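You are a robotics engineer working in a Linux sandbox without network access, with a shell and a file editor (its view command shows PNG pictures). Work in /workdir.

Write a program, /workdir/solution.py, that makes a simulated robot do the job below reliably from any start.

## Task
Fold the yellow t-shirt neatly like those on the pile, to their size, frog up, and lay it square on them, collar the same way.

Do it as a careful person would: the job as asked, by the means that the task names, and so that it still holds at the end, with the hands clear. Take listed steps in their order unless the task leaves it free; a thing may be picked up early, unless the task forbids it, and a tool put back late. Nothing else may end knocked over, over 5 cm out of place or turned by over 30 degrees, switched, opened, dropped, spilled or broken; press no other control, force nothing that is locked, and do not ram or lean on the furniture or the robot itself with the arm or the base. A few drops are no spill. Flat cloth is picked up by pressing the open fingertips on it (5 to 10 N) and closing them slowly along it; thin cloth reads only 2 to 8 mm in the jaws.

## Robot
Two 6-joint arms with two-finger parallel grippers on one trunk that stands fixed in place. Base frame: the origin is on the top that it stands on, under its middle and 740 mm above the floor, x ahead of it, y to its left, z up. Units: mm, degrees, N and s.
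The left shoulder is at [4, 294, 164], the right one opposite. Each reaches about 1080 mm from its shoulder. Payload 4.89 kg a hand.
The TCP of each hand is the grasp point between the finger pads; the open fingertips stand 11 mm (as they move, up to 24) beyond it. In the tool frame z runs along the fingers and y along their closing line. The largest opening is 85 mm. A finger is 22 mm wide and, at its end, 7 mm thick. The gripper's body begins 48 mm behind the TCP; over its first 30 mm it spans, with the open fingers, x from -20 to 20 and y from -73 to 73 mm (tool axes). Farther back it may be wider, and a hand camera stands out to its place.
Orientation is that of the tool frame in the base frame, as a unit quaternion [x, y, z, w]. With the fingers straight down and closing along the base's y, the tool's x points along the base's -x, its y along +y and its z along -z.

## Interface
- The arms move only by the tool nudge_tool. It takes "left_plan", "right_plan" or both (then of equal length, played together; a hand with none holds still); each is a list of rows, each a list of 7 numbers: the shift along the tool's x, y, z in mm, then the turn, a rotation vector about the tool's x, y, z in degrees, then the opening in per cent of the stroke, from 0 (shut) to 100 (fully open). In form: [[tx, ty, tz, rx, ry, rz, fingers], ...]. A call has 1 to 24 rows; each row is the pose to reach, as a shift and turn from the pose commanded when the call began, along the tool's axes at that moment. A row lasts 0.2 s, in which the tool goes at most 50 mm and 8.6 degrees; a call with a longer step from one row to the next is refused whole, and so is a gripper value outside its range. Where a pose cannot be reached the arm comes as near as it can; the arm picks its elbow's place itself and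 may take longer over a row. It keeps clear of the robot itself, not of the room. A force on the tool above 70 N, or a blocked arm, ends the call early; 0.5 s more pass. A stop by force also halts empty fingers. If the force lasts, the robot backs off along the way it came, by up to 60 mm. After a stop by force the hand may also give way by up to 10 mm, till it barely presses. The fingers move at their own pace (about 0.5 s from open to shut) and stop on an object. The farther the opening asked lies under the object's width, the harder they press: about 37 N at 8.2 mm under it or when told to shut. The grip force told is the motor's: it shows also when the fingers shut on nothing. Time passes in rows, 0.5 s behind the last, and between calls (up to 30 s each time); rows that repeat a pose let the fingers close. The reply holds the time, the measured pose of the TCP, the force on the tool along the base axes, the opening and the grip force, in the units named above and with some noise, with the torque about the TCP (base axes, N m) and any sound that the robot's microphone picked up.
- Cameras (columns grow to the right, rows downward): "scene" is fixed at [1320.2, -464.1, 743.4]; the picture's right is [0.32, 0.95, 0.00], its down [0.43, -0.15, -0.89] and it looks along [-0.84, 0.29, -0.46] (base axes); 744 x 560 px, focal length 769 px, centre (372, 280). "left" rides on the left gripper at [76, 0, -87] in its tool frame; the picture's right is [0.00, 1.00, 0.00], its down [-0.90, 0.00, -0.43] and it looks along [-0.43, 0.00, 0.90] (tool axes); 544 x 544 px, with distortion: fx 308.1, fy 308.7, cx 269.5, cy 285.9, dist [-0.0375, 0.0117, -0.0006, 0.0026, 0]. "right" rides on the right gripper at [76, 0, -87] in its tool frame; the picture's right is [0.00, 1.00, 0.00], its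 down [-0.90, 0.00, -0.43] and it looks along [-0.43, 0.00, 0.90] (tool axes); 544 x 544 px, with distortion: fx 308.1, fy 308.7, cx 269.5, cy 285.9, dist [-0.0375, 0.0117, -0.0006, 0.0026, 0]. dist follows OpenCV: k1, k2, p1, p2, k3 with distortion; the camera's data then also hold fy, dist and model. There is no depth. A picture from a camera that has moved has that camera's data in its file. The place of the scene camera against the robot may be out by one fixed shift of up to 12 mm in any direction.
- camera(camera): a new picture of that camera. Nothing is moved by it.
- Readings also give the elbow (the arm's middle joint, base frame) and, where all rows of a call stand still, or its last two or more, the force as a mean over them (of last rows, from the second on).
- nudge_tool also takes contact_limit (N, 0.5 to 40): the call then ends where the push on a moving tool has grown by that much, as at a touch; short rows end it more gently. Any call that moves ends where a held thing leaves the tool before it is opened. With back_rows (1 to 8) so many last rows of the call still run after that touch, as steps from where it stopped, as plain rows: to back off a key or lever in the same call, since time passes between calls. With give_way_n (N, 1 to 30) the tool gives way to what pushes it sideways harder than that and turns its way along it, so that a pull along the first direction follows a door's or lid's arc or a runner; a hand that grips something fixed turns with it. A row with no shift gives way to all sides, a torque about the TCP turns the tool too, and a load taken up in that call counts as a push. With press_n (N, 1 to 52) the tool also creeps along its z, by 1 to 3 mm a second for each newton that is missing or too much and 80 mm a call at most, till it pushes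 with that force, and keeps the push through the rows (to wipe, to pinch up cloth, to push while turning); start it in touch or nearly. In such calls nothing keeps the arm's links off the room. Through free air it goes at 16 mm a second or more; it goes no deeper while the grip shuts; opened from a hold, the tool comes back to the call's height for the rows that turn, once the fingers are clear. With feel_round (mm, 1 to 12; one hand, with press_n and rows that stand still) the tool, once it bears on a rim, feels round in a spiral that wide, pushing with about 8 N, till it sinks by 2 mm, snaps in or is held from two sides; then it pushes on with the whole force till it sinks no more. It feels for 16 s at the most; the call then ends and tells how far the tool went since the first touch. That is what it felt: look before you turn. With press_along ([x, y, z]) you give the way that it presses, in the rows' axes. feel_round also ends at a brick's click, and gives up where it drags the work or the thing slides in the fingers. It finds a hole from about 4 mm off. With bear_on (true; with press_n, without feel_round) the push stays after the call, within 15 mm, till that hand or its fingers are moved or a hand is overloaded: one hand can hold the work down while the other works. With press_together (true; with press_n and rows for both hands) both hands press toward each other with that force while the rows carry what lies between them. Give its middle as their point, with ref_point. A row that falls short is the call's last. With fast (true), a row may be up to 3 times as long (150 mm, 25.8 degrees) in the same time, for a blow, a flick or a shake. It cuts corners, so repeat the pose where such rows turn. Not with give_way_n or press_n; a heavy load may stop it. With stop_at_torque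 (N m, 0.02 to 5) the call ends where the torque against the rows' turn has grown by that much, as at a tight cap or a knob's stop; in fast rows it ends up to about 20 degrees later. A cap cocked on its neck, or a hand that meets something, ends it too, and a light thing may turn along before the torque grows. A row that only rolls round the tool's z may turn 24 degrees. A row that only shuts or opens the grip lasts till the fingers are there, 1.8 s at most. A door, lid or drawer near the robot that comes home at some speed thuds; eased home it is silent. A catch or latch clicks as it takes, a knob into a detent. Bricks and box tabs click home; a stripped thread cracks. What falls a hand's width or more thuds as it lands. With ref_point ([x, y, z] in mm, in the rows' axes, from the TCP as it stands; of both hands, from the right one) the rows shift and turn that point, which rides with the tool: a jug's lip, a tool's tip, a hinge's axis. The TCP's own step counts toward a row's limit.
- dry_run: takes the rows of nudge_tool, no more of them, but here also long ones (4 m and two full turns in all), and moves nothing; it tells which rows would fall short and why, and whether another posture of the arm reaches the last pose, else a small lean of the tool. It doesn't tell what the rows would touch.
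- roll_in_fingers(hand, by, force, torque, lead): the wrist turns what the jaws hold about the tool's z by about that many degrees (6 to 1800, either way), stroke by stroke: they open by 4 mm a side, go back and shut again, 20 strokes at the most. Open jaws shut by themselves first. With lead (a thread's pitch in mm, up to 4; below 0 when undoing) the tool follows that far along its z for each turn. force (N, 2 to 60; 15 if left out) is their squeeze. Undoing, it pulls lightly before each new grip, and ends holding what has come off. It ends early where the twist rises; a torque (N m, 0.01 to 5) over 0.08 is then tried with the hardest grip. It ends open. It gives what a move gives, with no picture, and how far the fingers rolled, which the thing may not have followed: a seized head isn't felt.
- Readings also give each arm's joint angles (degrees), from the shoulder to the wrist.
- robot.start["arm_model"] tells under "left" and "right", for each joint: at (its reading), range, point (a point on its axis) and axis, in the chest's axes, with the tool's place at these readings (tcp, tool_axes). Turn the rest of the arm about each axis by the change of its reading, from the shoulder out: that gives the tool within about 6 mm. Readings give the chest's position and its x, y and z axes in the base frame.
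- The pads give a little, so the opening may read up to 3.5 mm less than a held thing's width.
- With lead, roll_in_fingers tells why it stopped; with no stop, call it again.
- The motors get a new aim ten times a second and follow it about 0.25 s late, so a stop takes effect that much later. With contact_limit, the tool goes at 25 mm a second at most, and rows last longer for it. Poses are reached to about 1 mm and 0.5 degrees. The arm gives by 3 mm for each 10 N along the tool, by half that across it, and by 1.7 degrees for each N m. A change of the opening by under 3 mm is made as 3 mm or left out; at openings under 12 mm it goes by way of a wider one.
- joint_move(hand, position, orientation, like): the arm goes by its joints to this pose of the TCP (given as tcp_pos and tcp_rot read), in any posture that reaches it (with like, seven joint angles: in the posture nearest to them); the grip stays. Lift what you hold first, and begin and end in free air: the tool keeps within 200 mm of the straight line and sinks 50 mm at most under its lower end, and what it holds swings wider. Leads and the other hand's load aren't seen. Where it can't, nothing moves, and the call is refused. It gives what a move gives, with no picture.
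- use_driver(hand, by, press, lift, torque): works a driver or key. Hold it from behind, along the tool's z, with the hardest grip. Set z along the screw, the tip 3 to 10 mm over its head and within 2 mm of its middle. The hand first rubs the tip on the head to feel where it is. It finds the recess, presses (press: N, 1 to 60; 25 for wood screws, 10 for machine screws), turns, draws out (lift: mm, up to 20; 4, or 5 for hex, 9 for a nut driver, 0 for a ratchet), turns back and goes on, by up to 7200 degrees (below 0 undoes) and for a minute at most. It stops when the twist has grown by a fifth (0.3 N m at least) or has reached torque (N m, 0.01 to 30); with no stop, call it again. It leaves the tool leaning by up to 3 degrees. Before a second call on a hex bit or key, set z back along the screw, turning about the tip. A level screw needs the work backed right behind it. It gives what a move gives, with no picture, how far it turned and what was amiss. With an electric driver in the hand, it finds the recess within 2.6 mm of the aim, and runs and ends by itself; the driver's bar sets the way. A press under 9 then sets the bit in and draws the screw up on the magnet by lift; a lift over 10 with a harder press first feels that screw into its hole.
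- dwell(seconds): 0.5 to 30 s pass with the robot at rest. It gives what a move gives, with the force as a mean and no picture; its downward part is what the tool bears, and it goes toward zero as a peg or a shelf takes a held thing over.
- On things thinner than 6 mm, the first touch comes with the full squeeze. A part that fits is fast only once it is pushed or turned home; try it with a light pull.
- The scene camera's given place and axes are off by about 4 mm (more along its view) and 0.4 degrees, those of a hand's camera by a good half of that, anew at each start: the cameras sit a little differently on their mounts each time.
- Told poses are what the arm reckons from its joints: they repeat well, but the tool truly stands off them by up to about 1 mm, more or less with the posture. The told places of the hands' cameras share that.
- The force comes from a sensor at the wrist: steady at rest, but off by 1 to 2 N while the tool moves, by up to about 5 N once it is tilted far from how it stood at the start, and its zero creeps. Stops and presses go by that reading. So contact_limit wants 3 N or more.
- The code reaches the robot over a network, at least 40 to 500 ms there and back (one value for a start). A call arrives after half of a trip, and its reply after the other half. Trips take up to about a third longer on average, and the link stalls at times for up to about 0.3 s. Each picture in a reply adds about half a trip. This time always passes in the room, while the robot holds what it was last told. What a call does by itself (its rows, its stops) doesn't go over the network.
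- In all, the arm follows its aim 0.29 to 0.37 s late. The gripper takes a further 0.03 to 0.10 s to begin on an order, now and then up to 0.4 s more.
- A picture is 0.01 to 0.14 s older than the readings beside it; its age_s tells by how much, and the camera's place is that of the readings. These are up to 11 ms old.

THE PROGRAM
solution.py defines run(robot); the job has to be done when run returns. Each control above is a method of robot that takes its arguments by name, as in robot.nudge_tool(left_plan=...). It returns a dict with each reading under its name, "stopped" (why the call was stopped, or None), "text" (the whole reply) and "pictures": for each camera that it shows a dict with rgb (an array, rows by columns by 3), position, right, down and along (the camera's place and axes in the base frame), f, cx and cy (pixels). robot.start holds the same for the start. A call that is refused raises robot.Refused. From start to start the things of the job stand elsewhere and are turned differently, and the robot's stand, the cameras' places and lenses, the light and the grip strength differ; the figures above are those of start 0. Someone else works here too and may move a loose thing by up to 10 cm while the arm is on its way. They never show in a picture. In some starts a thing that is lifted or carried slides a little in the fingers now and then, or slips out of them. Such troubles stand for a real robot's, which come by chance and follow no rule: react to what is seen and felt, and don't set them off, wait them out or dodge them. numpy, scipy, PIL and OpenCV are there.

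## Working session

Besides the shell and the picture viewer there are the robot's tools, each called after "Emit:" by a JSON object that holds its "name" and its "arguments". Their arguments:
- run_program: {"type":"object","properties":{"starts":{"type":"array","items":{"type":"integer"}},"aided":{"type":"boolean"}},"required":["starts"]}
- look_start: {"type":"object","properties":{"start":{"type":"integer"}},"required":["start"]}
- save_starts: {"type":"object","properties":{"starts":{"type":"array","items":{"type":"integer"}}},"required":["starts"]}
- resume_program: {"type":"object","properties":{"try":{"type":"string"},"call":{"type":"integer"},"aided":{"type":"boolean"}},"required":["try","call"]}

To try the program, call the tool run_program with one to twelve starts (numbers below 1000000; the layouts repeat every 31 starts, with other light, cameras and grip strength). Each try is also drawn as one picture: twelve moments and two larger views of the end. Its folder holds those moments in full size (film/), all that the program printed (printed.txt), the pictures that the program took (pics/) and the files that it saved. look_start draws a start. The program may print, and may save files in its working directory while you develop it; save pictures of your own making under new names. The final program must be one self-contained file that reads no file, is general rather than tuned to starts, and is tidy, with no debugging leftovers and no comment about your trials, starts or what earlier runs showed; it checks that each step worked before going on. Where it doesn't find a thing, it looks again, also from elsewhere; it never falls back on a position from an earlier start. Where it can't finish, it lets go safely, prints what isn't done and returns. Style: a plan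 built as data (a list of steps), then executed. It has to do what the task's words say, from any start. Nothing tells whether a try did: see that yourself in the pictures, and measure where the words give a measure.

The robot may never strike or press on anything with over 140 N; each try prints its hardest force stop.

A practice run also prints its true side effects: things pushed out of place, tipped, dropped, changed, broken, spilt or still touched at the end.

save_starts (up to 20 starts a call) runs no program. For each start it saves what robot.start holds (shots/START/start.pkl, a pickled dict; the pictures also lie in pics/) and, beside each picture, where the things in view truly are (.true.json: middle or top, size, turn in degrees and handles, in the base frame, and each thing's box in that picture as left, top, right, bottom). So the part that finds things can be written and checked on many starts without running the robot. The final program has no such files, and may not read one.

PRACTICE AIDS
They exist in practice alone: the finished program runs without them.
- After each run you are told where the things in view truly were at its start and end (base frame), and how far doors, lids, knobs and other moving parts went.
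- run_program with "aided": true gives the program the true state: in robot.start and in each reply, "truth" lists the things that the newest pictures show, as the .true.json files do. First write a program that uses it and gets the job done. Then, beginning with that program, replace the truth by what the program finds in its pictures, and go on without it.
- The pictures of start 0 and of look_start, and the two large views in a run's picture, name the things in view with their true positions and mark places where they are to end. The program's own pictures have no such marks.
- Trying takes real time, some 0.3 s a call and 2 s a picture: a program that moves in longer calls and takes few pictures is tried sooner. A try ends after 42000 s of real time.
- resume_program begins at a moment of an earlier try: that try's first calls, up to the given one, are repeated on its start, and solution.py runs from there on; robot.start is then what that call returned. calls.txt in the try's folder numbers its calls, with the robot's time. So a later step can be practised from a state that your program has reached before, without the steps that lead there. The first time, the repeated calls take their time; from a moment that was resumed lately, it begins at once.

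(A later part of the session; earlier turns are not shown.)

```bash
cd /workdir && ls runs | grep 020 && for r in runs/020_*; do echo "=== $r"; grep -E "^(STEP|MOVE|setback|LEFT|PERTURB|RESULT|OLD|on pile|rough|offsets|halved|packet|slid|stroke)|REFUSED" $r/log.txt | grep -v "STEP spread" | cut -c1-150 | uniq; done
```

```text
020_start124
020_start125
020_start127
020_start128
020_start130
020_start131
020_start133
020_start136
020_start140
020_start145
020_start146
020_start150
=== runs/020_start124
STEP find the pile
MOVE one
MOVE ends
MOVE sleeves
MOVE hem
MOVE shoulders
MOVE hem
STEP fold in the first side
STEP fold in the second side
STEP fold the hem up to the shoulders
halved -35.15723947170176 210.80067588644647 [ -8. -11. -10. -11. -10. -11. -10.  -9. -10. -11.  18.  16.  15.  14.  14.  15.  17.  16.  15.  10.]
STEP turn the shirt over onto the pile
packet -35.15723947170176 210.80067588644647 -12.302872843273008 158.43635966672025 72.69540758857073
slid -16
on pile [ -5.9 -15.8] -9.192777764991007 11.685092542982119
rough 0.066 0.034
offsets [-8.  0. 11.]
STEP smooth and square it on the pile
offsets [-8.  0. 11.]
rough 0.066 0.034
stroke [[[52.0, 55.0], [55.0, 55.0]], [[42.0, -55.0], [61.0, -55.0]]] 11.0
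slid -13
on pile [ -2.4 -15.8] -9.248480871514289 11.248243205544298
rough 0.040 0.031
offsets [-4. -2. 10.]
LEFT []
=== runs/020_start125
STEP find the pile
MOVE one
MOVE ends
MOVE turn
MOVE shoulders
=== runs/020_start127
STEP find the pile
MOVE one
MOVE ends
MOVE sleeves
MOVE hem
STEP fold in the first side
STEP fold in the second side
STEP fold the hem up to the shoulders
halved -37.17149379156374 202.89731593099756 [ 1. -3. -2.  0.  0.  1.  1.  2.  2.  2.  3.  1.  1.  0. -0. -0. -1. -1. -3. -4.]
STEP turn the shirt over onto the pile
packet -37.17149379156374 202.89731593099756 0.7542741593610032 158.00577511196934 61.41737948078935
slid -16
on pile [6.4 4.9] 0.5822402203656338 27.969297228847935
STEP smooth and square it on the pile
offsets [ 4.  4. 23.]
rough 0.034 0.043
stroke [[[-52.0, 78.0], [-68.0, 50.0]], [[-69.0, -32.0], [-64.0, -61.0]]] 14.0
slid -29
on pile [ 4.2 -5.3] 10.945389685966376 29.257994913680164
STEP smooth and square it on the pile
offsets [  2.   5. -13.]
rough 0.036 0.042
stroke [[[-71.0, 42.0], [-63.0, 60.0]], [[-55.0, -68.0], [-69.0, -50.0]]] 12.5
slid -28
on pile [ 2.2 -2.5] 4.123392296510417 29.257994913680164
STEP smooth and square it on the pile
offsets [ 0.  4. -6.]
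rough 0.035 0.042
stroke [[[-69.0, 49.0], [-61.0, 60.0]], [[-60.0, -61.0], [-69.0, -50.0]]] 11.0
slid -28
on pile [ 1.8 -4.4] -2.589039915361127 28.60986748409067
STEP smooth and square it on the pile
offsets [-0.  4. -8.]
rough 0.033 0.044
stroke [[[-70.0, 47.0], [-62.0, 60.0]], [[-60.0, -63.0], [-68.0, -50.0]]] 10
slid -27
on pile [ 2.  -0.4] -5.515359636757182 24.8780382268433
STEP smooth and square it on the pile
offsets [-0.  2.  3.]
rough 0.033 0.046
stroke [[[-64.0, 58.0], [-65.0, 55.0]], [[-66.0, -52.0], [-65.0, -55.0]]] 10
slid -27
on pile [ 2.1 -0.1] -3.5000138793730287 24.8780382268433
STEP smooth and square it on the pile
offsets [0. 3. 3.]
rough 0.032 0.045
stroke [[[-65.0, 58.0], [-65.0, 55.0]], [[-65.0, -52.0], [-65.0, -55.0]]] 10
slid -27
on pile [ 2.1 -0.2] -3.790208572373359 24.8780382268433
STEP smooth and square it on the pile
offsets [0. 3. 4.]
rough 0.034 0.045
stroke [[[-64.0, 59.0], [-65.0, 55.0]], [[-65.0, -51.0], [-65.0, -55.0]]] 10
slid -27
on pile [1.9 0.1] -2.753337481681484 24.8780382268433
STEP smooth and square it on the pile
offsets [-0.  3.  3.]
rough 0.032 0.045
stroke [[[-65.0, 58.0], [-65.0, 55.0]], [[-65.0, -52.0], [-65.0, -55.0]]] 10
slid -27
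on pile [1.8 0.8] -1.4700650191911677 24.8780382268433
LEFT ['smooth and square it on the pile']
=== runs/020_start128
STEP find the pile
MOVE one
MOVE turn
MOVE ends
MOVE hem
STEP fold in the first side
STEP fold in the second side
STEP fold the hem up to the shoulders
halved -27.821682034613232 205.01570616600767 [-5. -6. -8. -8. -8. -8. -7. -7. -7. -7. -0. -0. -0.  0. -2. -1. -1. -3. -3. -4.]
STEP turn the shirt over onto the pile
packet -27.821682034613232 205.01570616600767 -3.0341427535379353 155.33738820062098 56.0
slid -1
on pile [ 1.2 -2.4] 0.7091333703953353 3.3235026543405013
rough 0.025 0.030
offsets [-1.  0.  0.]
LEFT []
on pile [ 1.2 -2.4] 0.7091333703953353 3.3235026543405013
PERTURB (45, 0) (0, -30) 11
stroke [[[45.0, 55.0], [45.0, 25.0]], [[45.0, -55.0], [45.0, -85.0]]] 11
slid -2
on pile [ 3. -9.] -3.001644952178566 3.3632318299218724
rough 0.024 0.031
offsets [1. 0. 0.]
RESULT True
PERTURB (0, 0) (0, 28) 16
stroke [[[0.0, 55.0], [0.0, 83.0]], [[0.0, -55.0], [0.0, -27.0]]] 16
slid -2
on pile [4.2 0.1] 2.122896800000717 4.600326231863832
rough 0.025 0.033
offsets [2. 0. 0.]
RESULT True
=== runs/020_start130
STEP find the pile
MOVE one
MOVE ends
MOVE hem
STEP fold in the first side
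STEP fold in the second side
STEP fold the hem up to the shoulders
halved -29.037560505325875 210.54490906166822 [-6. -8. -8. -7. -6. -5. -4. -3. -3. -4.  0. -0. -1. -0.  0.  2.  3.  2.  5.  5.]
STEP turn the shirt over onto the pile
packet -29.037560505325875 210.54490906166822 -2.98634188701552 156.32033365760992 60.34951454584552
slid -5
on pile [  7.9 -12.6] 1.0688494888105708 15.372827410691315
rough 0.065 0.047
offsets [6. 0. 0.]
LEFT []
on pile [  7.9 -12.6] 1.0688494888105708 15.372827410691315
PERTURB (-60, 0) (0, 30) 14
stroke [[[-60.0, 55.0], [-60.0, 85.0]], [[-60.0, -55.0], [-60.0, -25.0]]] 14
slid -5
on pile [  4.6 -10. ] -4.898022108656619 10.916645851186829
rough 0.060 0.063
offsets [3. 0. 0.]
RESULT True
PERTURB (-60, 0) (0, -30) 12
stroke [[[-60.0, 55.0], [-60.0, 25.0]], [[-60.0, -55.0], [-60.0, -85.0]]] 12
slid -9
on pile [  2.  -24.1] 1.2682403012482553 12.988901074722264
STEP smooth and square it on the pile
offsets [0. 0. 0.]
rough 0.064 0.046
stroke [[[-65.0, 55.0], [-65.0, 55.0]], [[-65.0, -55.0], [-65.0, -55.0]]] 14.0
slid -9
on pile [  2.1 -23.3] 1.6729571819944908 12.988901074722264
rough 0.049 0.047
offsets [0. 0. 0.]
RESULT True
=== runs/020_start131
STEP find the pile
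MOVE one
MOVE ends
MOVE sleeves
MOVE hem
STEP fold in the first side
STEP fold in the second side
STEP fold the hem up to the shoulders
setback a pinch came up empty
halved -234.49342262327707 201.38041970712024 [-13. -13. -10.  -7.  -6.  -3.  -1.   0.   1.   2.   3.   3.   4.   5.   6.   9.  10.  10.  11.  12. -12
LEFT ['fold the hem up to the shoulders', 'turn the shirt over onto the pile', 'smooth and square it on the pile']
=== runs/020_start133
STEP find the pile
MOVE one
MOVE ends
MOVE sleeves
MOVE one
MOVE ends
MOVE hem
LEFT ['spread the shirt face down', 'fold in the first side', 'fold in the second side', 'fold the hem up to the shoulders', 'turn the shirt over onto
=== runs/020_start136
STEP find the pile
MOVE one
MOVE ends
MOVE turn
MOVE shoulders
MOVE hem
STEP fold in the first side
STEP fold in the second side
STEP fold the hem up to the shoulders
halved -32.395770516835206 208.3506913938126 [13. 16. 17. 18. 19. 19. 19. 16. -5. -7.  2.  1.  0. -0.  0.  1.  1.  1.  1.  2.]
STEP turn the shirt over onto the pile
packet -32.395770516835206 208.3506913938126 8.408749200374956 160.24516143137816 60.66840063902623
slid -9
on pile [0.2 5.3] -0.18223268552716831 8.467392602834536
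rough 0.029 0.034
offsets [-2.  4. -7.]
LEFT []
on pile [0.2 5.3] -0.18223268552716831 8.467392602834536
PERTURB (45, 0) (0, -30) 11
stroke [[[45.0, 55.0], [45.0, 25.0]], [[45.0, -55.0], [45.0, -85.0]]] 11
slid -9
on pile [-0.1  3.1] -1.3799573248863624 9.540852403012053
rough 0.031 0.032
offsets [-2.  0. -7.]
RESULT True
PERTURB (0, 0) (0, 28) 16
stroke [[[0.0, 55.0], [0.0, 83.0]], [[0.0, -55.0], [0.0, -27.0]]] 16
slid -10
on pile [ 1.  15.3] 3.0522877796542787 7.3939328026570195
rough 0.028 0.033
offsets [-1.  8.  1.]
RESULT True
=== runs/020_start140
STEP find the pile
MOVE one
MOVE turn
MOVE ends
MOVE turn
MOVE shoulders
MOVE hem
STEP fold in the first side
STEP fold in the second side
STEP fold the hem up to the shoulders
halved -29.765797736071296 206.51296438231833 [ 9.  7.  6.  6.  5.  4.  5.  5.  4.  3. -9. -8. -7. -7. -6. -4. -3. -2. -3. -3.]
STEP turn the shirt over onto the pile
packet -29.765797736071296 206.51296438231833 5.065106817587399 160.77876211838964 56.0
slid -15
on pile [-11.3   4.9] -1.9184001758949307 12.146052965734654
rough 0.029 0.038
offsets [-13.  12.   6.]
STEP smooth and square it on the pile
offsets [-13.  12.   6.]
rough 0.029 0.038
stroke [[[39.0, 67.0], [60.0, 51.0]], [[44.0, -43.0], [59.0, -59.0]]] 11.0
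slid -4
on pile [ 2.5 -1.4] -5.655389463403083 14.064107227131615
rough 0.028 0.034
offsets [  1. -12.   5.]
on pile [ 2.5 -1.4] -5.655389463403083 14.064107227131615
STEP smooth and square it on the pile
offsets [  1. -12.   5.]
rough 0.028 0.034
stroke [[[63.0, 43.0], [52.0, 60.0]], [[48.0, -67.0], [58.0, -50.0]]] 9.5
slid -1
on pile [5.  5.2] -1.1839015147334635 13.655735381557747
rough 0.026 0.035
offsets [3. 5. 6.]
LEFT []
=== runs/020_start145
STEP find the pile
MOVE one
MOVE ends
MOVE turn
MOVE shoulders
MOVE turn
=== runs/020_start146
STEP find the pile
MOVE one
MOVE ends
MOVE sleeves
MOVE hem
STEP fold in the first side
STEP fold in the second side
STEP fold the hem up to the shoulders
halved -31.698561229244717 206.09625987546195 [ -2.  -2.  -2.  -2.  -0.   2.   2.   4.   6.   6.   4.   6.   8.  10.  10.  12.  12.  10.   8. -16.]
STEP turn the shirt over onto the pile
packet -31.698561229244717 206.09625987546195 -4.088312699400539 140.39312166059966 67.20226592547596
slid -0
on pile [  9.1 -15.9] -12.946465271070991 11.13398055408959
rough 0.080 0.102
STEP smooth and square it on the pile
offsets [7. 8. 0.]
rough 0.080 0.102
stroke [[[62.0, 68.0], [129.0, 68.0]], [[62.0, -52.0], [129.0, -52.0]]] 12.0
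slid -0
on pile [ 15.3 -12.6] -15.011736835802736 27.433662725570798
STEP smooth and square it on the pile
offsets [13. -3.  1.]
rough 0.054 0.062
stroke [[[-50.0, 56.0], [-71.0, 55.0]], [[-54.0, -54.0], [-71.0, -56.0]]] 12.5
slid -0
on pile [  4.7 -17.8] -18.362087319428696 28.113952636044672
STEP smooth and square it on the pile
offsets [  3. -11.   6.]
rough 0.052 0.075
stroke [[[58.0, 49.0], [125.0, 49.0]], [[58.0, -71.0], [125.0, -71.0]]] 9.0
slid -0
on pile [  8.1 -15.7] -15.715805820562395 30.859349809079475
STEP smooth and square it on the pile
offsets [  6. -14.   4.]
rough 0.031 0.026
stroke [[[-51.0, 59.0], [-71.0, 53.0]], [[-67.0, -51.0], [-65.0, -55.0]]] 10
slid -0
on pile [  5.2 -18.5] -15.745160614021557 32.57219335083383
STEP smooth and square it on the pile
offsets [  3. -12.   6.]
rough 0.034 0.028
stroke [[[67.0, 43.0], [51.0, 59.0]], [[50.0, -67.0], [57.0, -49.0]]] 7
slid -2
on pile [  6.1 -12.6] -10.326291422782674 21.214103406748762
rough 0.048 0.036
offsets [ 4. 20.  1.]
on pile [  6.1 -12.6] -10.326291422782674 21.214103406748762
STEP smooth and square it on the pile
offsets [ 4. 20.  1.]
rough 0.048 0.036
stroke [[[51.0, 75.0], [56.0, 49.0]], [[67.0, -35.0], [52.0, -60.0]]] 7
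slid -6
on pile [  0.9 -24.7] -18.35152796944152 22.623158289975095
STEP smooth and square it on the pile
offsets [ -1. -25.  -3.]
rough 0.038 0.046
stroke [[[64.0, 30.0], [53.0, 61.0]], [[44.0, -80.0], [57.0, -50.0]]] 7
slid -4
on pile [ 6.6 -9.7] -8.350600537993017 24.15643897765041
STEP smooth and square it on the pile
offsets [ 5. 21.  2.]
rough 0.049 0.047
stroke [[[51.0, 76.0], [56.0, 49.0]], [[69.0, -34.0], [52.0, -60.0]]] 7
slid -9
on pile [  0.4 -22.5] -17.989274522610316 19.269917869730776
LEFT ['smooth and square it on the pile']
=== runs/020_start150
STEP find the pile
MOVE one
MOVE ends
setback a pinch came up empty
MOVE one
setback the arms have no room for a move
MOVE one
setback the right hand fell short
MOVE one
setback the arms have no room for a move
MOVE one
setback the arms cannot reach a carry
MOVE one
setback the arms have no room for a move
MOVE one
setback the arms cannot reach a carry
MOVE one
setback the arms cannot reach a carry
MOVE one
setback the arms cannot reach a carry
MOVE one
setback the arms cannot reach a carry
MOVE one
setback the arms cannot reach a carry
MOVE one
setback the arms cannot reach a carry
MOVE one
setback the arms have no room for a move
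MOVE one
setback the arms have no room for a move
MOVE one
setback the arms have no room for a move
LEFT ['spread the shirt face down', 'fold in the first side', 'fold in the second side', 'fold the hem up to the shoulders', 'turn the shirt over onto
```

```bash
cd /workdir && cat dev/laid.py dev/seq.py dev/crop.py; python3 dev/laid.py 6 'runs/020*'; for r in 125 145 133; do echo == $r; tail -12 runs/020_start$r/log.txt | cut -c1-220; done; grep -h "real=" runs/020_*/log.txt | sed -E 's/.*\(\+([0-9.]+)\) real=([0-9]+) rows=([0-9]+)(.*)/\2 \1 \3 \4/' | sort -n | tail -25
```

```text
import sys; sys.path.insert(0,'/workdir/dev')
from ends import *
import onpile
S=src('core.py','vision.py')
ims=[];lab=[]
for d,p,ref,G in collect(sys.argv[2:],S):
    txt=open(d+'/log.txt').read(); hand='left' if p.middle[1]>0 else 'right'
    Z=re.findall(r'pic '+hand+r' ?(.*)',txt[txt.rindex('packet'):]); last=None
    for g,z in zip(G,Z):
        m=re.search(r'"top_z": ([\d.]+)',z); t=m[1] if m else ''
        c=re.search(r'"corners": (\[\[.*?\]\])',z); size=''
        if c:
            c=np.array(json.loads(c[1]))[:,:2]; size='%.0fx%.0f'%(np.linalg.norm(c[0]-c[1]),np.linalg.norm(c[1]-c[2]))
        if z and z==last: continue
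        last=z
        ims.append(onpile.framed(g,*p.middle,p.angle,58.)); lab.append(d.split('start')[1]+'/'+g.split('/')[-1][:3]+' z'+t+' '+size)
montage(ims,'view/a.png',int(sys.argv[1]),min(600,1960//int(sys.argv[1])),lab)
# seq.py cols runs[:from[:to]]... : ortho views of the shirt camera at every look, with the move that followed
import sys,re; sys.path.insert(0,'/workdir/dev')
from ld import *
import numpy as np, cv2
def looks(d):
    out=[]
    for g in sorted(glob.glob(d+'/pics/*.png')):
        if 'scene' in g or '/000_' in g: continue
        c=json.load(open(g[:-4]+'.json'))
        if c['position'][2]>580: out.append(g)
    return out
def marks(d):
    m={}; n=0
    for l in open(d+'/log.txt'):
        r=re.match(r'#(\d+) pic',l)
        if r: n=int(r[1]); m[n]=dict(t='',g=[])
        elif not n: continue
        elif l.startswith('MOVE'): m[n]['t']+=' '+l[5:].strip()
        elif l.startswith('STEP') and 'spread' not in l: m[n]['t']+=' '+l[5:].strip().replace('fold ','').replace('in the ','')[:14]
        elif l.startswith('face up True'): m[n]['t']+=' FLIP'
        elif l.startswith('setback'): m[n]['t']+=' !'
        elif l.startswith('take'): m[n]['g']+=[(float(a),float(b),float(c)) for a,b,c in re.findall(r'array\(\[ *(-?[\d.]+) *, *(-?[\d.]+) *\]\), (-?\d+)',l)]
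    ks=sorted(m); P=allpics(d); out={}
    for i,(k,g) in enumerate(zip(ks,P)): out[g]=m[k]
    L=looks(d); last=None
    for g in P:
        if g in L: last=g
        elif last and g in out: out[last]=dict(t=out[last]['t']+out[g]['t'],g=out[last]['g']+out[g]['g'])
    return out
def allpics(d): return [g for g in sorted(glob.glob(d+'/pics/*.png')) if '/000_' not in g]
if __name__=='__main__':
    cols=int(sys.argv[1]); ims=[];lab=[]
    for d in sys.argv[2:]:
        d,*r=d.split(':'); L=looks(d); M=marks(d)
        if r: L=L[int(r[0]):int(r[1]) if len(r)>1 else None]
        for g in L:
            c=load(g); y0=-460 if c['position'][1]<0 else -300
            im=ortho(c,x0=70,x1=690,y0=y0,y1=y0+760,s=2)[:,:,::-1].copy(); k=M.get(g,dict(t='',g=[]))
            for x,y,yaw in k['g']:
                h=19.5*np.array([-np.sin(np.radians(yaw)),np.cos(np.radians(yaw))]); P=lambda q:(int((q[1]-y0)/2),int((q[0]-70)/2))
                cv2.line(im,P([x,y]-h),P([x,y]+h),(255,0,0),2)
            ims.append(im); lab.append(d.split('start')[1]+'/'+os.path.basename(g)[:3]+k['t'])
        while len(ims)%cols: ims.append(np.zeros_like(ims[0])); lab.append('')
    montage(ims,'/workdir/view/a.png',cols,min(380,1960//cols),lab)
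import sys; sys.path.insert(0,'/workdir/dev')
from ld import *
import cv2, numpy as np
ims=[];lab=[]
for g in sys.argv[2:]:
    im=cv2.imread(g)
    if 'scene' in g:
        hsv=cv2.cvtColor(im,cv2.COLOR_BGR2HSV); m=(hsv[...,0]>18)&(hsv[...,0]<35)&(hsv[...,1]>130); m[:120]=0
        r,c=np.nonzero(m); r,c=int(np.clip(np.median(r),130,430)),int(np.clip(np.median(c),130,614))
        im=cv2.resize(im[r-130:r+130,c-130:c+130],(520,520),interpolation=cv2.INTER_CUBIC)
    ims.append(im); lab.append(g[5:].replace('pics/',''))
montage(ims,'/workdir/view/a.png',int(sys.argv[1]),min(520,1950//int(sys.argv[1])),lab)
== 125
#39 pic left {"centre": [424.0, 16.0, 6.0], "corners": [[590.0, -123.0, 6.0], [575.0, 243.0, 5.0], [280.0, 247.0, 9.0], [287.0, -150.0, 16.0]], "top_z": 59.0, "own_corners": [[575.0, 243.0, 5.0], [288.0, 245.0, 2.0], [26
STEP spread the shirt face down
body Box(middle=array([421. ,  23.9]), angle=np.float64(-91.33995395866535), length=np.float64(427.34907728038246), width=np.float64(305.1485424038622)) off 7 hem (array([568., 242.]), array([278., 242.])) ends (array([ 
MOVE shoulders
place [410.  80.] 175.0
take 1 room 9 {'right': (array([ 294.1, -143.5]), 41), 'left': (array([ 562.1, -119.4]), -52)}
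#40 t=102.9 (+8.3) real=43 rows=14  
      left tip [ 561.7 -117.     5.7] yaw -52 lean [ 0.  -0.3] F [0.3, -1.1, 0.5] w 31.5 gf 0.0
      right tip [ 295.6 -143.2    7.9] yaw 41 lean [-0.2 -0.2] F [1.3, -0.9, 1.0] w 32.0 gf 0.1
#41 t=105.7 (+2.8) real=141 rows=4 {'press_n': 7.0} 
      left tip [ 562.6 -117.5    2.6] yaw -52 lean [-0.4 -0.1] F [0.8, -2.3, 7.0] w 9.2 gf 1.7
      right tip [ 295.8 -142.7    2.1] yaw 41 lean [-0.2 -0.3] F [-0.1, -1.2, 9.1] w 8.8 gf 0.8
== 145
STEP spread the shirt face down
body Box(middle=array([405.6,  45.7]), angle=np.float64(-2.7495397681170157), length=np.float64(378.14655532233814), width=np.float64(310.33725660786604)) off 8 hem None ends (array([210., -82.]), array([578., 166.])) fa
MOVE turn
place [415.  40.] 180.0
place [410.   0.] -90.0
take 1 room 7 {'left': (array([236.6, 152.2]), -38), 'right': (array([223.3, -73.1]), 34)}
#48 t=142.9 (+7.8) real=53 rows=14  
      left tip [237.3 152.4   7. ] yaw -38 lean [-0.  -0.1] F [0.2, 0.0, 2.1] w 32.0 gf 0.0
      right tip [223.8 -73.5   8.6] yaw 33 lean [4.1 2.6] F [-0.2, -0.2, 1.1] w 32.0 gf 0.7
#49 t=145.3 (+2.4) real=194 rows=4 {'press_n': 7.0} 
      left tip [237.6 152.1   4.9] yaw -38 lean [-0.1  0. ] F [-0.8, 0.8, 6.8] w 12.0 gf 3.1
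      right tip [223.8 -73.1   6.3] yaw 33 lean [4.1 2.6] F [0.0, -1.1, 6.7] w 11.5 gf 3.3
== 133
      right tip [ 451.4 -299.3  242.5] yaw 33 lean [0.3 0.3] F [0.1, -0.5, 1.1] w 2.8 gf 14.7
#72 t=201.9 (+3.4) real=113 rows=12  
      left tip [230.8  11.9  80.8] yaw -26 lean [ 0.1 -0.6] F [0.0, -0.2, -0.1] w 26.0 gf 0.0
      right tip [ 189.  -253.1   84.1] yaw 33 lean [9.1 9.1] F [0.1, 0.2, 1.1] w 25.6 gf 0.0
#73 t=205.4 (+3.5) real=13 rows=12  
      left tip [493.2 265.1 400.2] yaw -0 lean [12.1 -0.5] F [0.1, 0.3, 0.3] w 85.2 gf 0.1
      right tip [ 494.1 -147.3  540.7] yaw 0 lean [12.4  0.2] F [0.1, -0.6, 0.5] w 85.2 gf 0.0
#74 pic left {"centre": [441.0, -158.0, 5.0], "corners": [[189.0, -271.0, 10.0], [558.0, -337.0, 14.0], [595.0, -4.0, 8.0], [246.0, 37.0, 2.0]], "top_z": 37.0, "own_corners": [[189.0, -271.0, 10.0], [246.0, 37.0, 2.0], [
#75 pic right {"centre": [441.0, -158.0, 5.0], "corners": [[189.0, -271.0, 10.0], [558.0, -337.0, 14.0], [595.0, -4.0, 8.0], [246.0, 37.0, 2.0]], "top_z": 37.0, "own_corners": [[189.0, -271.0, 10.0], [246.0, 37.0, 2.0], 
flat? Box(middle=array([ 431.9, -155.2]), angle=np.float64(-10.126410586840102), length=np.float64(438.5500966269044), width=np.float64(320.7339714758319)) off 2.9 sleeves -204.13865339672225 197.2533678752343
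LEFT ['spread the shirt face down', 'fold in the first side', 'fold in the second side', 'fold the hem up to the shoulders', 'turn the shirt over onto the pile', 'smooth and square it on the pile']
wall 1798492198.8251176
359 3.4 10   
359 6.6 4  {'press_n': 7.0} 
363 5.9 1   
364 6.4 4  {'press_n': 7.0} 
366 5.8 1   
367 5.8 1   
371 5.7 1   
371 5.9 1   
381 5.9 1   
392 5.9 1   
394 5.8 1   
417 5.9 1   
427 6.8 4  {'press_n': 7.0} 
434 5.8 1   
440 5.7 1   
444 6.0 1   
444 6.3 4  {'press_n': 7.0} 
459 6.1 1   
466 5.7 1   
479 5.7 1   
492 6.0 1   
513 5.9 1   
517 5.9 1   
531 6.0 1   
558 6.1 1   
```

View /workdir/view/a.png

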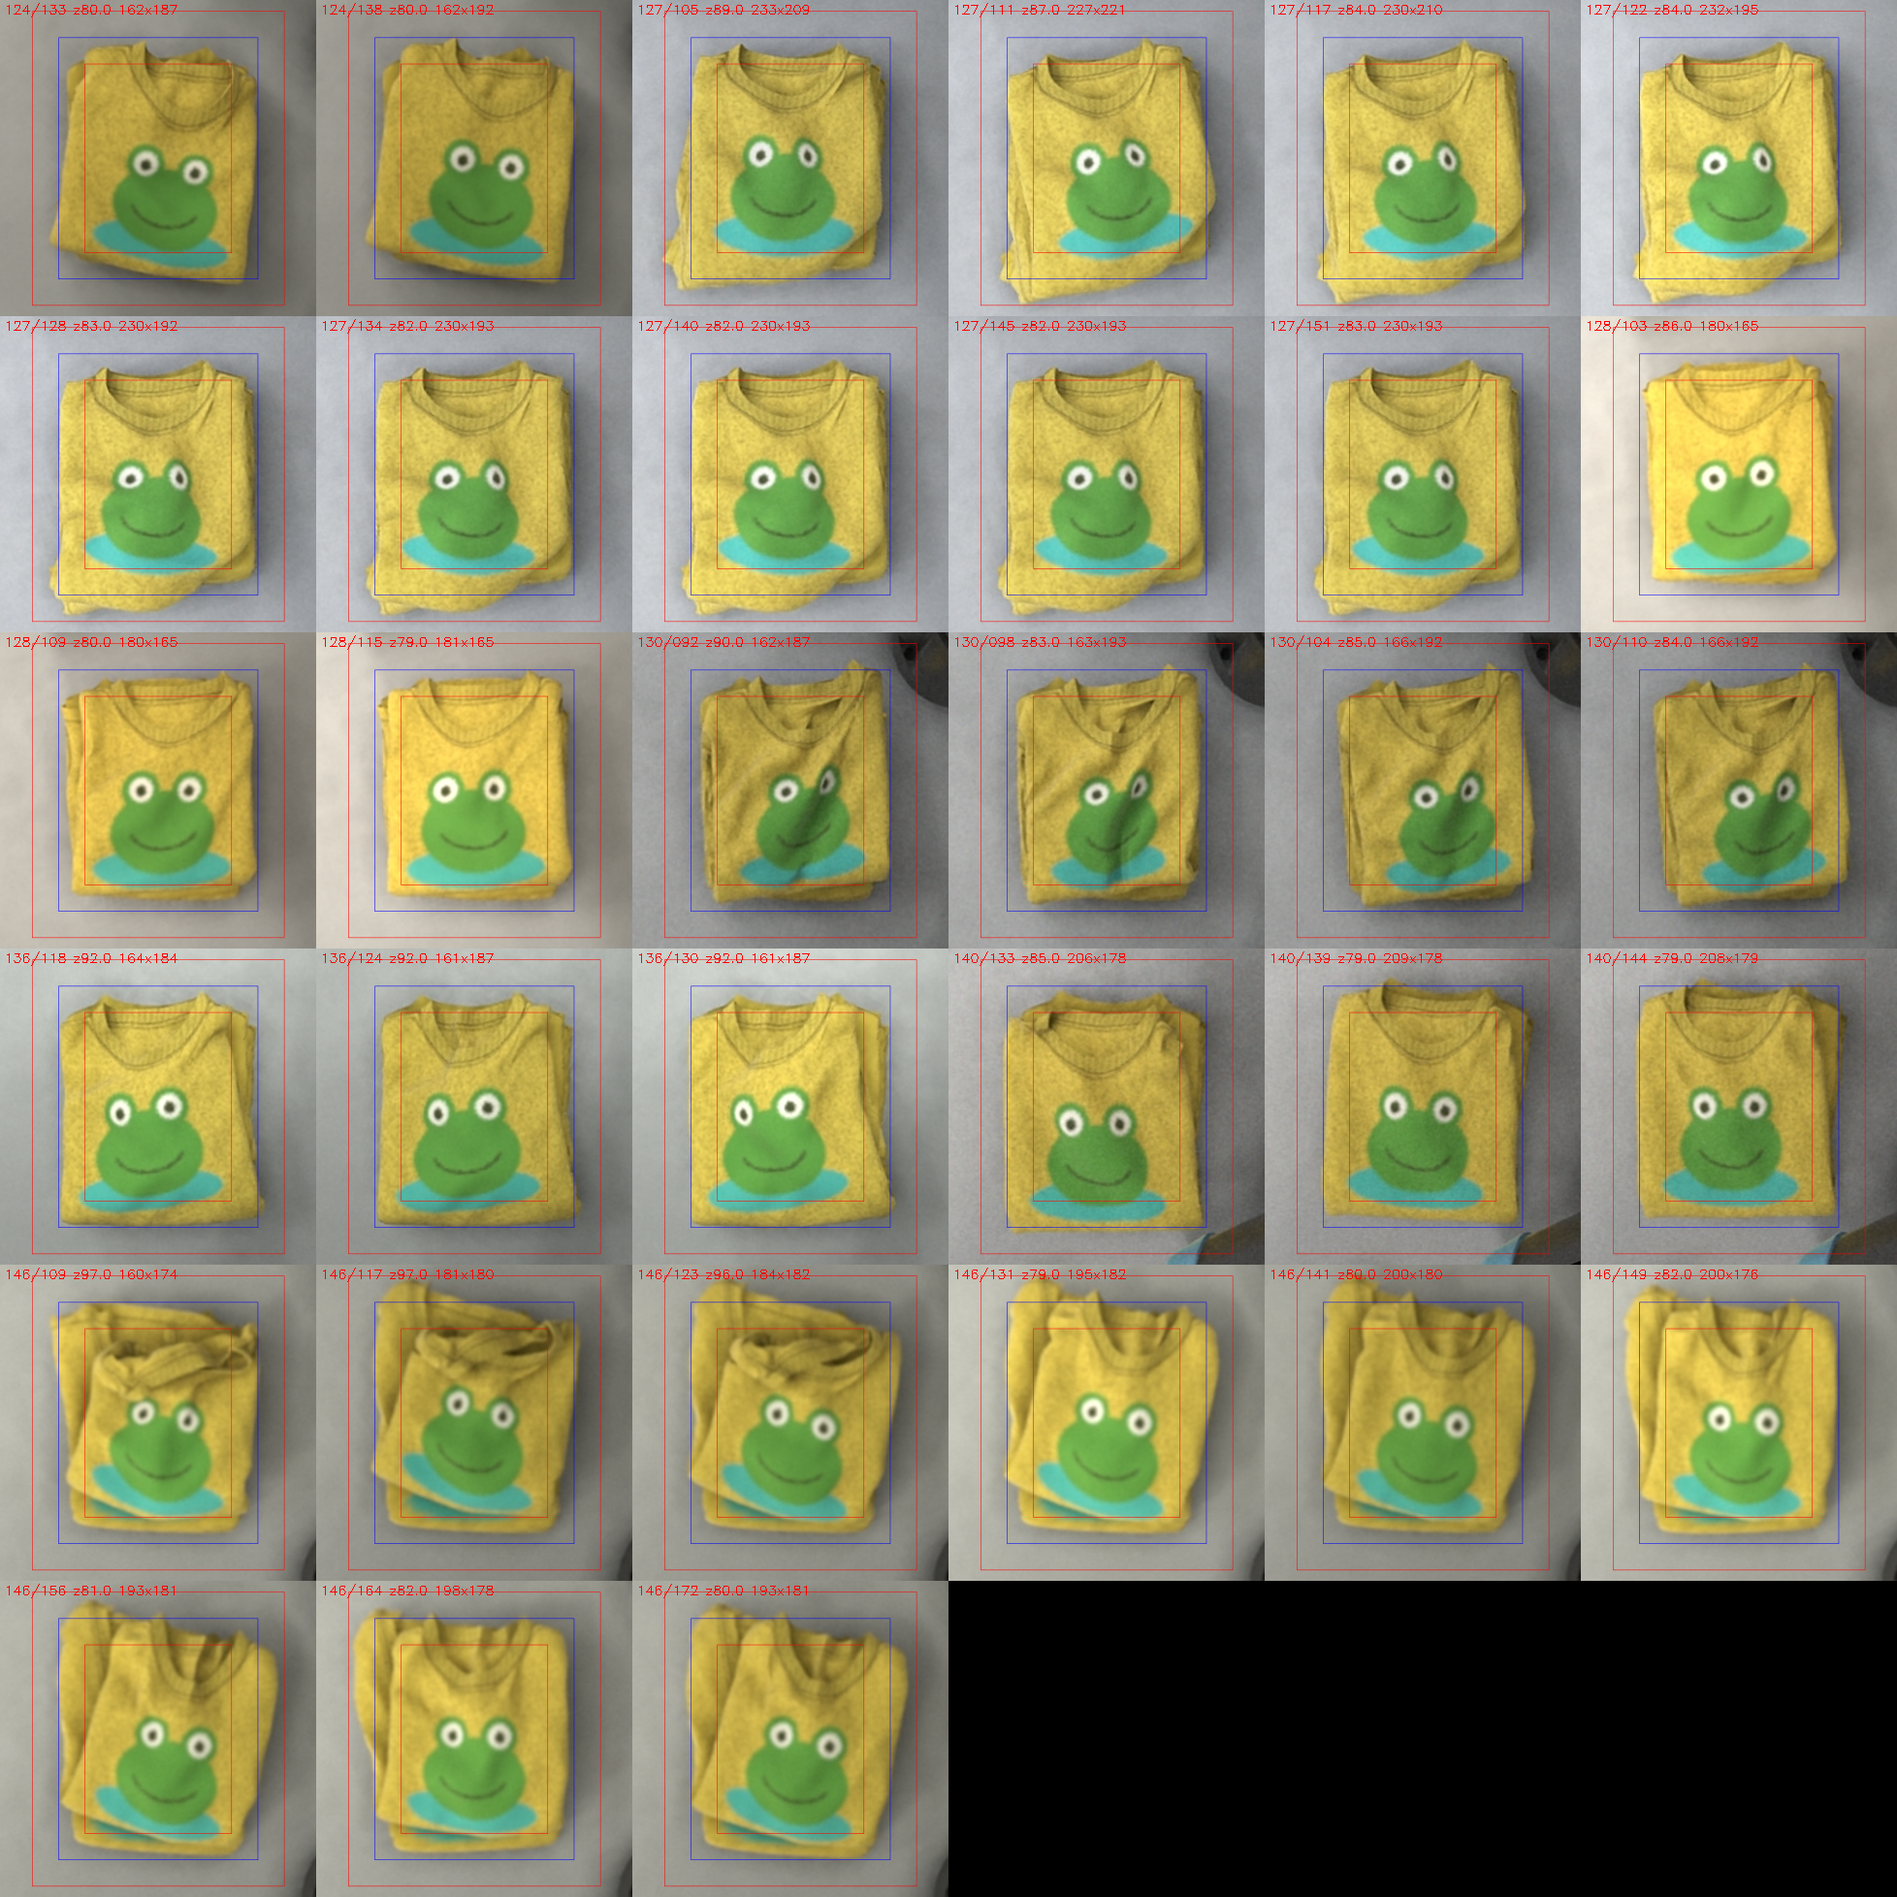

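```bash
cd /workdir && python3 - <<'E'
import re,glob
for d in sorted(glob.glob('runs/020_*')):
    L=open(d+'/log.txt').read().split('\n'); print(d); name=''
    for i,l in enumerate(L):
        if l.startswith(('MOVE','STEP')): name=l[5:22]
        if 'press_n' in l:
            j=i+1; a=[]
            while j<len(L) and L[j].startswith('   '): a.append(re.search(r'w (\S+) gf (\S+)',L[j]).groups()); j+=1
            if j>=len(L) or not L[j]: print('  ',name,l,a,'LOST'); continue
            k=j+1; b=[]
            while L[k].startswith('   '): b.append(re.search(r'w (\S+) gf (\S+)',L[k]).groups()); k+=1
            f=lambda s:'%s/%s'%re.search(r'\(\+(\S+)\) real=(\d+)',s).groups()
            print('  ',name.ljust(18),f(l),' '.join('%s,%s'%x for x in a),'|',f(L[j]),' '.join('%s,%s'%x for x in b))
E
sed -n 1,200p runs/020_start128/calls.txt | cut -c1-200 | sed -n 8,22p
```

```text
runs/020_start124
   one                2.4/131 9.6,2.0 | 1.8/111 4.1,34.6
   ends               2.5/91 8.7,1.7 10.4,1.7 | 6.0/253 2.3,16.5 4.3,35.4
   sleeves            2.4/99 8.1,0.8 11.9,2.1 | 1.8/115 3.2,23.6 4.3,34.7
   hem                2.4/81 8.4,1.2 9.3,1.7 | 5.9/287 3.2,22.0 2.3,11.8
   shoulders          2.8/162 8.7,1.5 10.7,1.4 | 5.9/417 3.2,34.6 4.1,8.9
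   hem                6.6/273 11.6,1.2 11.6,1.2 | 6.0/444 3.5,34.7 4.1,10.7
   fold in the first  2.4/95 9.3,2.4 9.3,1.1 | 1.8/108 4.9,22.5 3.2,34.9
   fold in the secon  2.6/95 11.3,0.2 9.3,2.9 | 6.0/277 3.2,8.8 4.1,35.0
   fold the hem up t  6.6/230 11.3,0.1 9.3,1.0 | 5.9/154 2.9,4.9 2.3,13.7
   turn the shirt ov  3.0/135 20.9,5.3 19.7,4.3 | 1.7/119 7.5,32.5 8.7,34.4
runs/020_start125
   one                2.6/160 11.2,1.9 | 1.4/91 6.0,19.4
   ends               2.4/117 12.8,6.9 10.0,2.3 | 1.9/94 8.0,34.8 4.5,35.2
   turn               2.9/135 8.5,0.8 10.0,1.2 | 6.0/281 3.2,23.2 2.5,14.4
   shoulders #41 t=105.7 (+2.8) real=141 rows=4 {'press_n': 7.0}  [('9.2', '1.7'), ('8.8', '0.8')] LOST
runs/020_start127
   one                2.3/131 9.3,3.2 | 1.1/82 4.9,23.3
   ends               2.3/110 9.9,0.6 11.6,4.3 | 5.9/345 2.9,10.3 6.4,18.6
   sleeves            6.5/309 11.6,0.4 9.9,3.2 | 5.9/363 3.5,13.3 4.3,37.5
   hem                2.2/135 8.7,1.4 8.4,0.9 | 1.9/138 2.3,37.1 3.5,23.5
   fold in the first  2.9/193 8.1,0.1 9.6,2.5 | 1.6/125 3.2,25.4 3.5,37.8
   fold in the secon  2.3/127 9.6,1.9 10.7,2.2 | 1.7/135 3.5,37.5 4.3,37.8
   fold the hem up t  2.5/126 10.4,2.2 9.6,1.5 | 5.9/381 4.1,13.5 4.1,37.4
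   turn the shirt ov  2.9/173 16.8,1.7 17.7,4.7 | 1.4/135 5.2,26.4 6.4,28.8
runs/020_start128
   one                2.5/141 9.1,1.9 | 2.2/136 4.9,25.3
   turn               2.5/105 10.3,1.5 9.5,2.4 | 6.1/310 3.4,9.2 4.6,25.1
   ends               2.4/97 9.1,1.5 9.5,2.6 | 1.9/100 2.7,40.8 4.9,41.5
   hem                2.5/135 8.4,1.1 9.1,0.3 | 6.1/459 2.3,21.4 3.0,41.0
   fold in the first  6.8/427 9.9,2.5 8.4,0.3 | 2.2/158 3.4,40.4 3.0,26.1
   fold in the secon  2.6/150 9.1,1.7 9.1,3.2 | 2.1/151 3.0,40.9 5.7,30.2
   fold the hem up t  2.6/119 11.0,3.4 9.1,3.1 | 6.0/344 4.2,15.5 3.0,18.6
   turn the shirt ov  2.1/140 17.5,4.9 17.9,6.5 | 1.7/152 8.4,27.7 8.4,27.9
runs/020_start130
   one                6.4/364 12.1,0.1 | 5.9/301 4.7,8.3
   ends               2.2/81 10.9,1.3 10.9,1.9 | 5.9/339 4.3,6.7 4.7,27.2
   hem                2.5/88 10.9,1.1 11.3,1.3 | 5.9/249 3.5,7.2 3.9,9.7
   fold in the first  2.3/151 12.1,2.1 10.9,1.7 | 5.9/517 4.7,26.7 3.9,6.9
   fold in the secon  2.3/167 10.9,2.1 11.3,1.4 | 6.0/492 4.3,7.1 5.1,26.4
   fold the hem up t  2.7/159 10.9,2.1 11.3,2.3 | 5.9/392 3.1,26.5 3.9,9.8
   turn the shirt ov  2.6/225 18.3,5.9 18.7,6.9 | 2.2/241 8.6,20.5 10.1,26.6
runs/020_start131
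   one                2.2/124 8.7,1.7 | 1.2/74 3.9,23.1
   ends               2.5/109 9.2,0.4 10.1,2.1 | 1.5/88 2.8,36.5 3.6,36.8
   sleeves            2.2/83 10.1,1.1 10.9,1.5 | 5.7/371 3.6,14.0 3.9,8.0
   sleeves            2.1/93 10.1,1.3 9.5,1.0 | 5.8/367 3.6,13.7 3.1,13.7
   hem                2.2/110 9.2,1.1 8.7,1.0 | 5.8/350 2.5,15.4 2.8,36.8
   fold in the first  2.4/130 11.2,3.2 8.7,0.5 | 1.5/95 4.8,36.5 3.1,36.6
   fold in the secon  2.2/110 9.5,3.1 8.4,0.8 | 1.8/112 4.8,36.7 2.8,22.0
   fold the hem up t  6.3/290 11.2,0.2 11.2,0.0 | 5.7/280 0.3,0.2 3.1,9.3
runs/020_start133
   one                3.0/153 9.2,0.8 | 1.8/113 3.2,40.9
   ends               1.8/71 11.6,1.0 11.2,1.4 | 5.8/312 4.4,11.1 4.4,40.9
   sleeves            2.2/141 9.2,2.7 8.8,1.9 | 1.2/98 4.8,27.4 5.2,30.0
   sleeves            2.2/96 9.6,2.8 8.4,0.7 | 5.8/366 3.2,16.2 2.0,40.6
   one                6.4/305 11.2,0.1 | 5.8/323 2.0,5.5
   ends               2.2/129 8.8,2.0 8.8,1.0 | 1.8/115 3.2,40.3 2.8,40.6
   hem                6.4/273 10.4,1.8 11.2,0.0 | 5.8/253 4.4,13.2 2.8,15.1
runs/020_start136
   one                2.6/159 10.8,2.0 | 1.2/84 5.5,27.5
   ends               2.1/90 11.2,4.2 10.4,1.9 | 1.6/93 6.5,22.1 3.2,37.7
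   turn               2.1/87 8.0,1.2 10.4,1.9 | 5.8/302 3.2,25.9 2.1,8.5
   shoulders          2.1/111 10.1,2.6 9.1,2.0 | 5.8/330 4.0,13.8 3.2,37.5
   hem                2.1/142 9.1,0.8 10.4,1.3 | 5.8/394 3.2,15.6 2.9,9.8
   fold in the first  2.1/125 9.1,0.7 10.1,1.6 | 5.7/440 2.5,15.0 4.0,13.2
   fold in the secon  2.2/94 9.1,1.4 8.4,0.2 | 5.7/318 2.5,13.6 4.0,24.8
   fold the hem up t  2.2/96 9.7,0.8 9.1,0.2 | 5.7/287 2.5,11.1 2.5,15.9
   turn the shirt ov  2.8/150 16.3,0.7 14.1,3.6 | 5.7/479 6.8,5.9 7.2,17.9
runs/020_start140
   one                1.9/108 11.2,1.5 | 1.6/113 3.8,45.0
   turn               2.4/99 10.5,2.2 10.5,2.2 | 5.7/274 3.5,14.2 3.8,15.3
   ends               2.2/123 11.5,5.5 9.1,0.8 | 5.7/331 6.3,24.0 2.8,44.4
   turn               2.1/86 8.8,0.3 8.8,1.8 | 5.8/434 2.4,22.4 2.4,20.5
   shoulders          6.3/444 11.9,0.1 11.5,1.0 | 5.7/466 3.5,9.1 3.8,11.7
   hem                2.2/92 8.4,1.4 8.4,1.0 | 1.7/87 3.8,32.8 2.1,44.3
   fold in the first  6.3/314 11.5,0.6 11.5,1.5 | 5.7/324 4.5,13.9 3.8,44.7
   fold in the secon  3.4/147 9.1,0.0 10.1,1.7 | 5.7/311 3.1,20.4 3.5,44.8
   fold the hem up t  2.3/88 8.4,1.8 8.4,1.9 | 1.1/58 2.8,27.0 3.1,26.7
   turn the shirt ov  1.9/91 17.1,5.6 14.3,2.0 | 5.8/223 6.3,34.6 7.3,11.5
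runs/020_start145
   one                2.3/138 9.6,4.1 | 1.4/101 4.5,31.9
   ends               2.4/111 11.5,3.8 8.3,0.9 | 6.0/296 6.7,16.9 3.2,21.4
   turn               2.5/95 8.8,1.4 10.4,1.7 | 6.0/248 2.9,31.6 2.4,5.0
   shoulders          2.6/156 9.9,1.3 9.6,1.3 | 6.1/558 3.5,11.4 3.5,31.6
   turn #49 t=145.3 (+2.4) real=194 rows=4 {'press_n': 7.0}  [('12.0', '3.1'), ('11.5', '3.3')] LOST
runs/020_start146
   one                3.0/178 8.9,1.9 | 1.3/93 5.0,25.6
   ends               2.4/109 11.2,3.8 9.6,1.3 | 5.9/371 5.9,17.6 2.6,11.7
   sleeves            2.4/111 10.6,3.2 9.2,0.6 | 1.7/102 5.3,34.7 2.6,34.7
   hem                2.3/95 8.9,1.0 10.6,1.7 | 5.9/513 2.6,34.4 2.6,7.9
   fold in the first  2.5/167 10.6,0.9 9.2,2.2 | 6.0/531 4.0,11.6 4.0,34.9
   fold in the secon  6.6/359 9.6,2.4 11.6,1.0 | 5.9/356 3.3,14.9 3.6,34.5
   fold the hem up t  2.5/123 11.2,1.7 10.6,3.2 | 5.9/316 3.3,8.1 5.6,23.4
   turn the shirt ov  2.9/188 19.1,4.0 19.1,4.1 | 2.2/160 7.3,20.5 8.2,26.0
runs/020_start150
   one                3.3/174 8.1,0.3 | 1.3/79 3.5,27.8
   ends               2.3/99 9.2,1.3 11.6,4.6 | 5.9/280 1.9,11.7 6.8,19.9
8 14.4 s nudge_tool
9 16.6 s nudge_tool
10 20.3 s nudge_tool
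11 23.6 s nudge_tool
12 28.0 s nudge_tool
13 31.6 s nudge_tool
14 32.0 s camera
15 32.8 s camera
16 39.8 s nudge_tool
17 42.3 s nudge_tool
18 48.4 s nudge_tool
19 51.5 s nudge_tool
20 55.3 s nudge_tool
21 58.2 s nudge_tool
22 62.4 s nudge_tool
```

```bash
cd /workdir && python3 - <<'E'
import re,glob,collections
D=collections.defaultdict(list)
for d in sorted(glob.glob('runs/*')):
    try: L=open(d+'/log.txt').read().split('\n')
    except: continue
    for i,l in enumerate(L):
        m=re.search(r'\(\+(\S+)\) real=(\d+) rows=(\d+)',l)
        if m and 'press_n' in l: D[d[5:8],int(m[3])].append(float(m[1]))
for k,v in D.items(): print(k,len(v),sorted(v)[::max(1,len(v)//14)])
E
for b in 005 008 011 013 018 019; do f=$(ls -d runs/${b}_*|head -1); echo == $f; grep -n -B3 -A3 "press_n" $f/solution.py | head -30; done
```

```text
('007', 2) 28 [1.1, 1.1, 1.1, 1.1, 1.1, 1.4, 1.7, 2.3, 2.6, 2.7, 2.9, 2.9, 3.3, 5.8]
('007', 7) 19 [3.4, 3.8, 3.9, 4.1, 4.1, 4.2, 4.4, 4.7, 6.1, 8.5, 8.6, 8.9, 9.8, 9.9, 12.1, 12.1, 13.3, 13.7, 13.9]
('008', 4) 49 [1.7, 2.0, 2.1, 2.5, 2.7, 6.2, 6.3, 6.3, 6.3, 6.3, 6.4, 6.4, 6.5, 6.5, 6.5, 6.6, 6.6]
('008', 5) 42 [1.9, 2.6, 2.8, 3.2, 3.8, 6.4, 6.5, 6.5, 6.5, 6.7, 6.7, 6.8, 6.8, 6.8]
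('010', 4) 5 [2.5, 6.6, 6.6, 6.7, 6.9]
('011', 4) 4 [2.4, 2.5, 2.5, 2.7]
('012', 4) 1 [2.6]
('013', 4) 101 [1.6, 1.8, 2.1, 2.2, 2.3, 2.3, 2.4, 2.4, 2.6, 6.3, 6.3, 6.4, 6.4, 6.4, 6.5]
('018', 4) 103 [1.7, 2.1, 2.5, 2.7, 2.8, 6.3, 6.3, 6.3, 6.3, 6.4, 6.4, 6.4, 6.5, 6.6, 6.7]
('018', 7) 3 [3.1, 3.3, 3.4]
('019', 4) 71 [2.0, 2.3, 2.8, 3.1, 6.2, 6.3, 6.3, 6.4, 6.5, 6.6, 6.6, 6.7, 6.8, 6.8, 6.8]
('020', 4) 86 [1.8, 2.1, 2.2, 2.2, 2.3, 2.3, 2.4, 2.4, 2.5, 2.5, 2.6, 2.9, 3.0, 6.4, 6.6]
== runs/005_start0
31-                p,R,g=P[i:i+24][-1]; s.cmd[h]=(p,R); s.grip[h]=g
32-                e=s.meas(h)[0]-p
33-                print(f"  t={o['t']:.1f} real={time.time()-t0:.1f} {h} at {s.meas(h)[0]} err {e} F {o[h+'_force']} w {o[h+'_gripper_width']} gf {o[h+'_finger_force']} q {o[h+'_joint angles']} stop {o['stopped']} pics {list(o.get('pictures',{}))}")
34:                if o['stopped'] or np.linalg.norm(e)>4 or 'press_n' in kw: s.sync(h)
35-            if o['stopped']: print(o['text']); break
36-        return s.last
37-    def move(s,v=40,w=7,hold=0,**tg):
--
64-def pinch(g,pts,w=50,z0=45):
65-    g.move(**{h:[([*p,110],ori(y),w),([*p,z0],None,w)] for h,(p,y) in pts.items()})
66-    paths={h:[(*g.cmd[h],w)]*6+[(*g.cmd[h],w*(1-i/5)) for i in range(1,6)]+[(*g.cmd[h],0)]*2 for h in pts}
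67:    o=g.send(paths,press_n=7); print(o['text'][-300:])
68-def run(robot):
69-    print('wall',time.time())
70-    g=Rig(robot); T=tee(robot.start); c=np.array(T['centre'][:2]); oc=np.array(T['own_corners'])[:,:2]
== runs/008_start0
755-
756-    def pinch(self, hands, holds):
757-        self.arms.send({hand: np.array([self.arms.pose[hand].vector()] * holds + [replace(self.arms.pose[hand], opening=0.0).vector()])
758:                        for hand in hands}, press_n=PRESS)
759-
760-    def let_go(self):
761-        paths = {}
== runs/011_start27
770-
771-    def pinch(self, hands, holds):
772-        self.arms.send({hand: np.array([self.arms.pose[hand].vector()] * holds + [replace(self.arms.pose[hand], opening=0.0).vector()])
773:                        for hand in hands}, press_n=PRESS)
774-
775-    def let_go(self):
776-        paths = {}
== runs/013_start31
806-        hands, routes = self.reach_for(choices, hands)
807-        poses = {hand: self.arms.pose[hand] for hand in hands}
808-        self.arms.send({hand: np.array([way.vector()] * 3 + [replace(way, opening=0.0).vector()])
809:                        for hand, way in poses.items()}, press_n=PRESS)
810-        if not all(self.arms.holds(hand) for hand in hands):
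811-            raise Setback("a pinch came up empty")
812-        return routes
== runs/018_start62
336-            axes = tool_axes(way.yaw, way.lean)[0]
337-            shut = replace(way, tip=way.tip + (not quick) * (tcp_offset(axes, way.opening) - tcp_offset(axes, 0.0)), opening=0.0)
338-            rows[hand] = np.array([way.vector()] * waits + [shut.vector()])
339:        self.send(rows, press_n=force)
340-
341-    def play(self, plan, **options):
342-        rows, room, _ = plan
--
1121-                hands, routes = self.reach_for([group])
1122-                if self.variant['stroke'] == 2:
1123-                    rows = self.arms.plan({hand: routes[hand] for hand in hands}, 1)[0]
1124:                    self.arms.send({hand: np.r_[[self.arms.pose[hand].vector()] * 5, rows[hand]] for hand in hands}, press_n=2.5)
1125-                    routes = {hand: route[1:] for hand, route in routes.items()}
1126-                self.arms.move(routes)
1127-            self.look()
== runs/019_start100
337-            axes = tool_axes(way.yaw, way.lean)[0]
338-            shut = replace(way, tip=way.tip + tcp_offset(axes, way.opening) - tcp_offset(axes, 0.0), opening=0.0)
339-            rows[hand] = np.array([way.vector()] * 3 + [shut.vector()])
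340:        self.send(rows, press_n=force)
341-
342-    def play(self, plan, **options):
343-        rows, room, _ = plan
```

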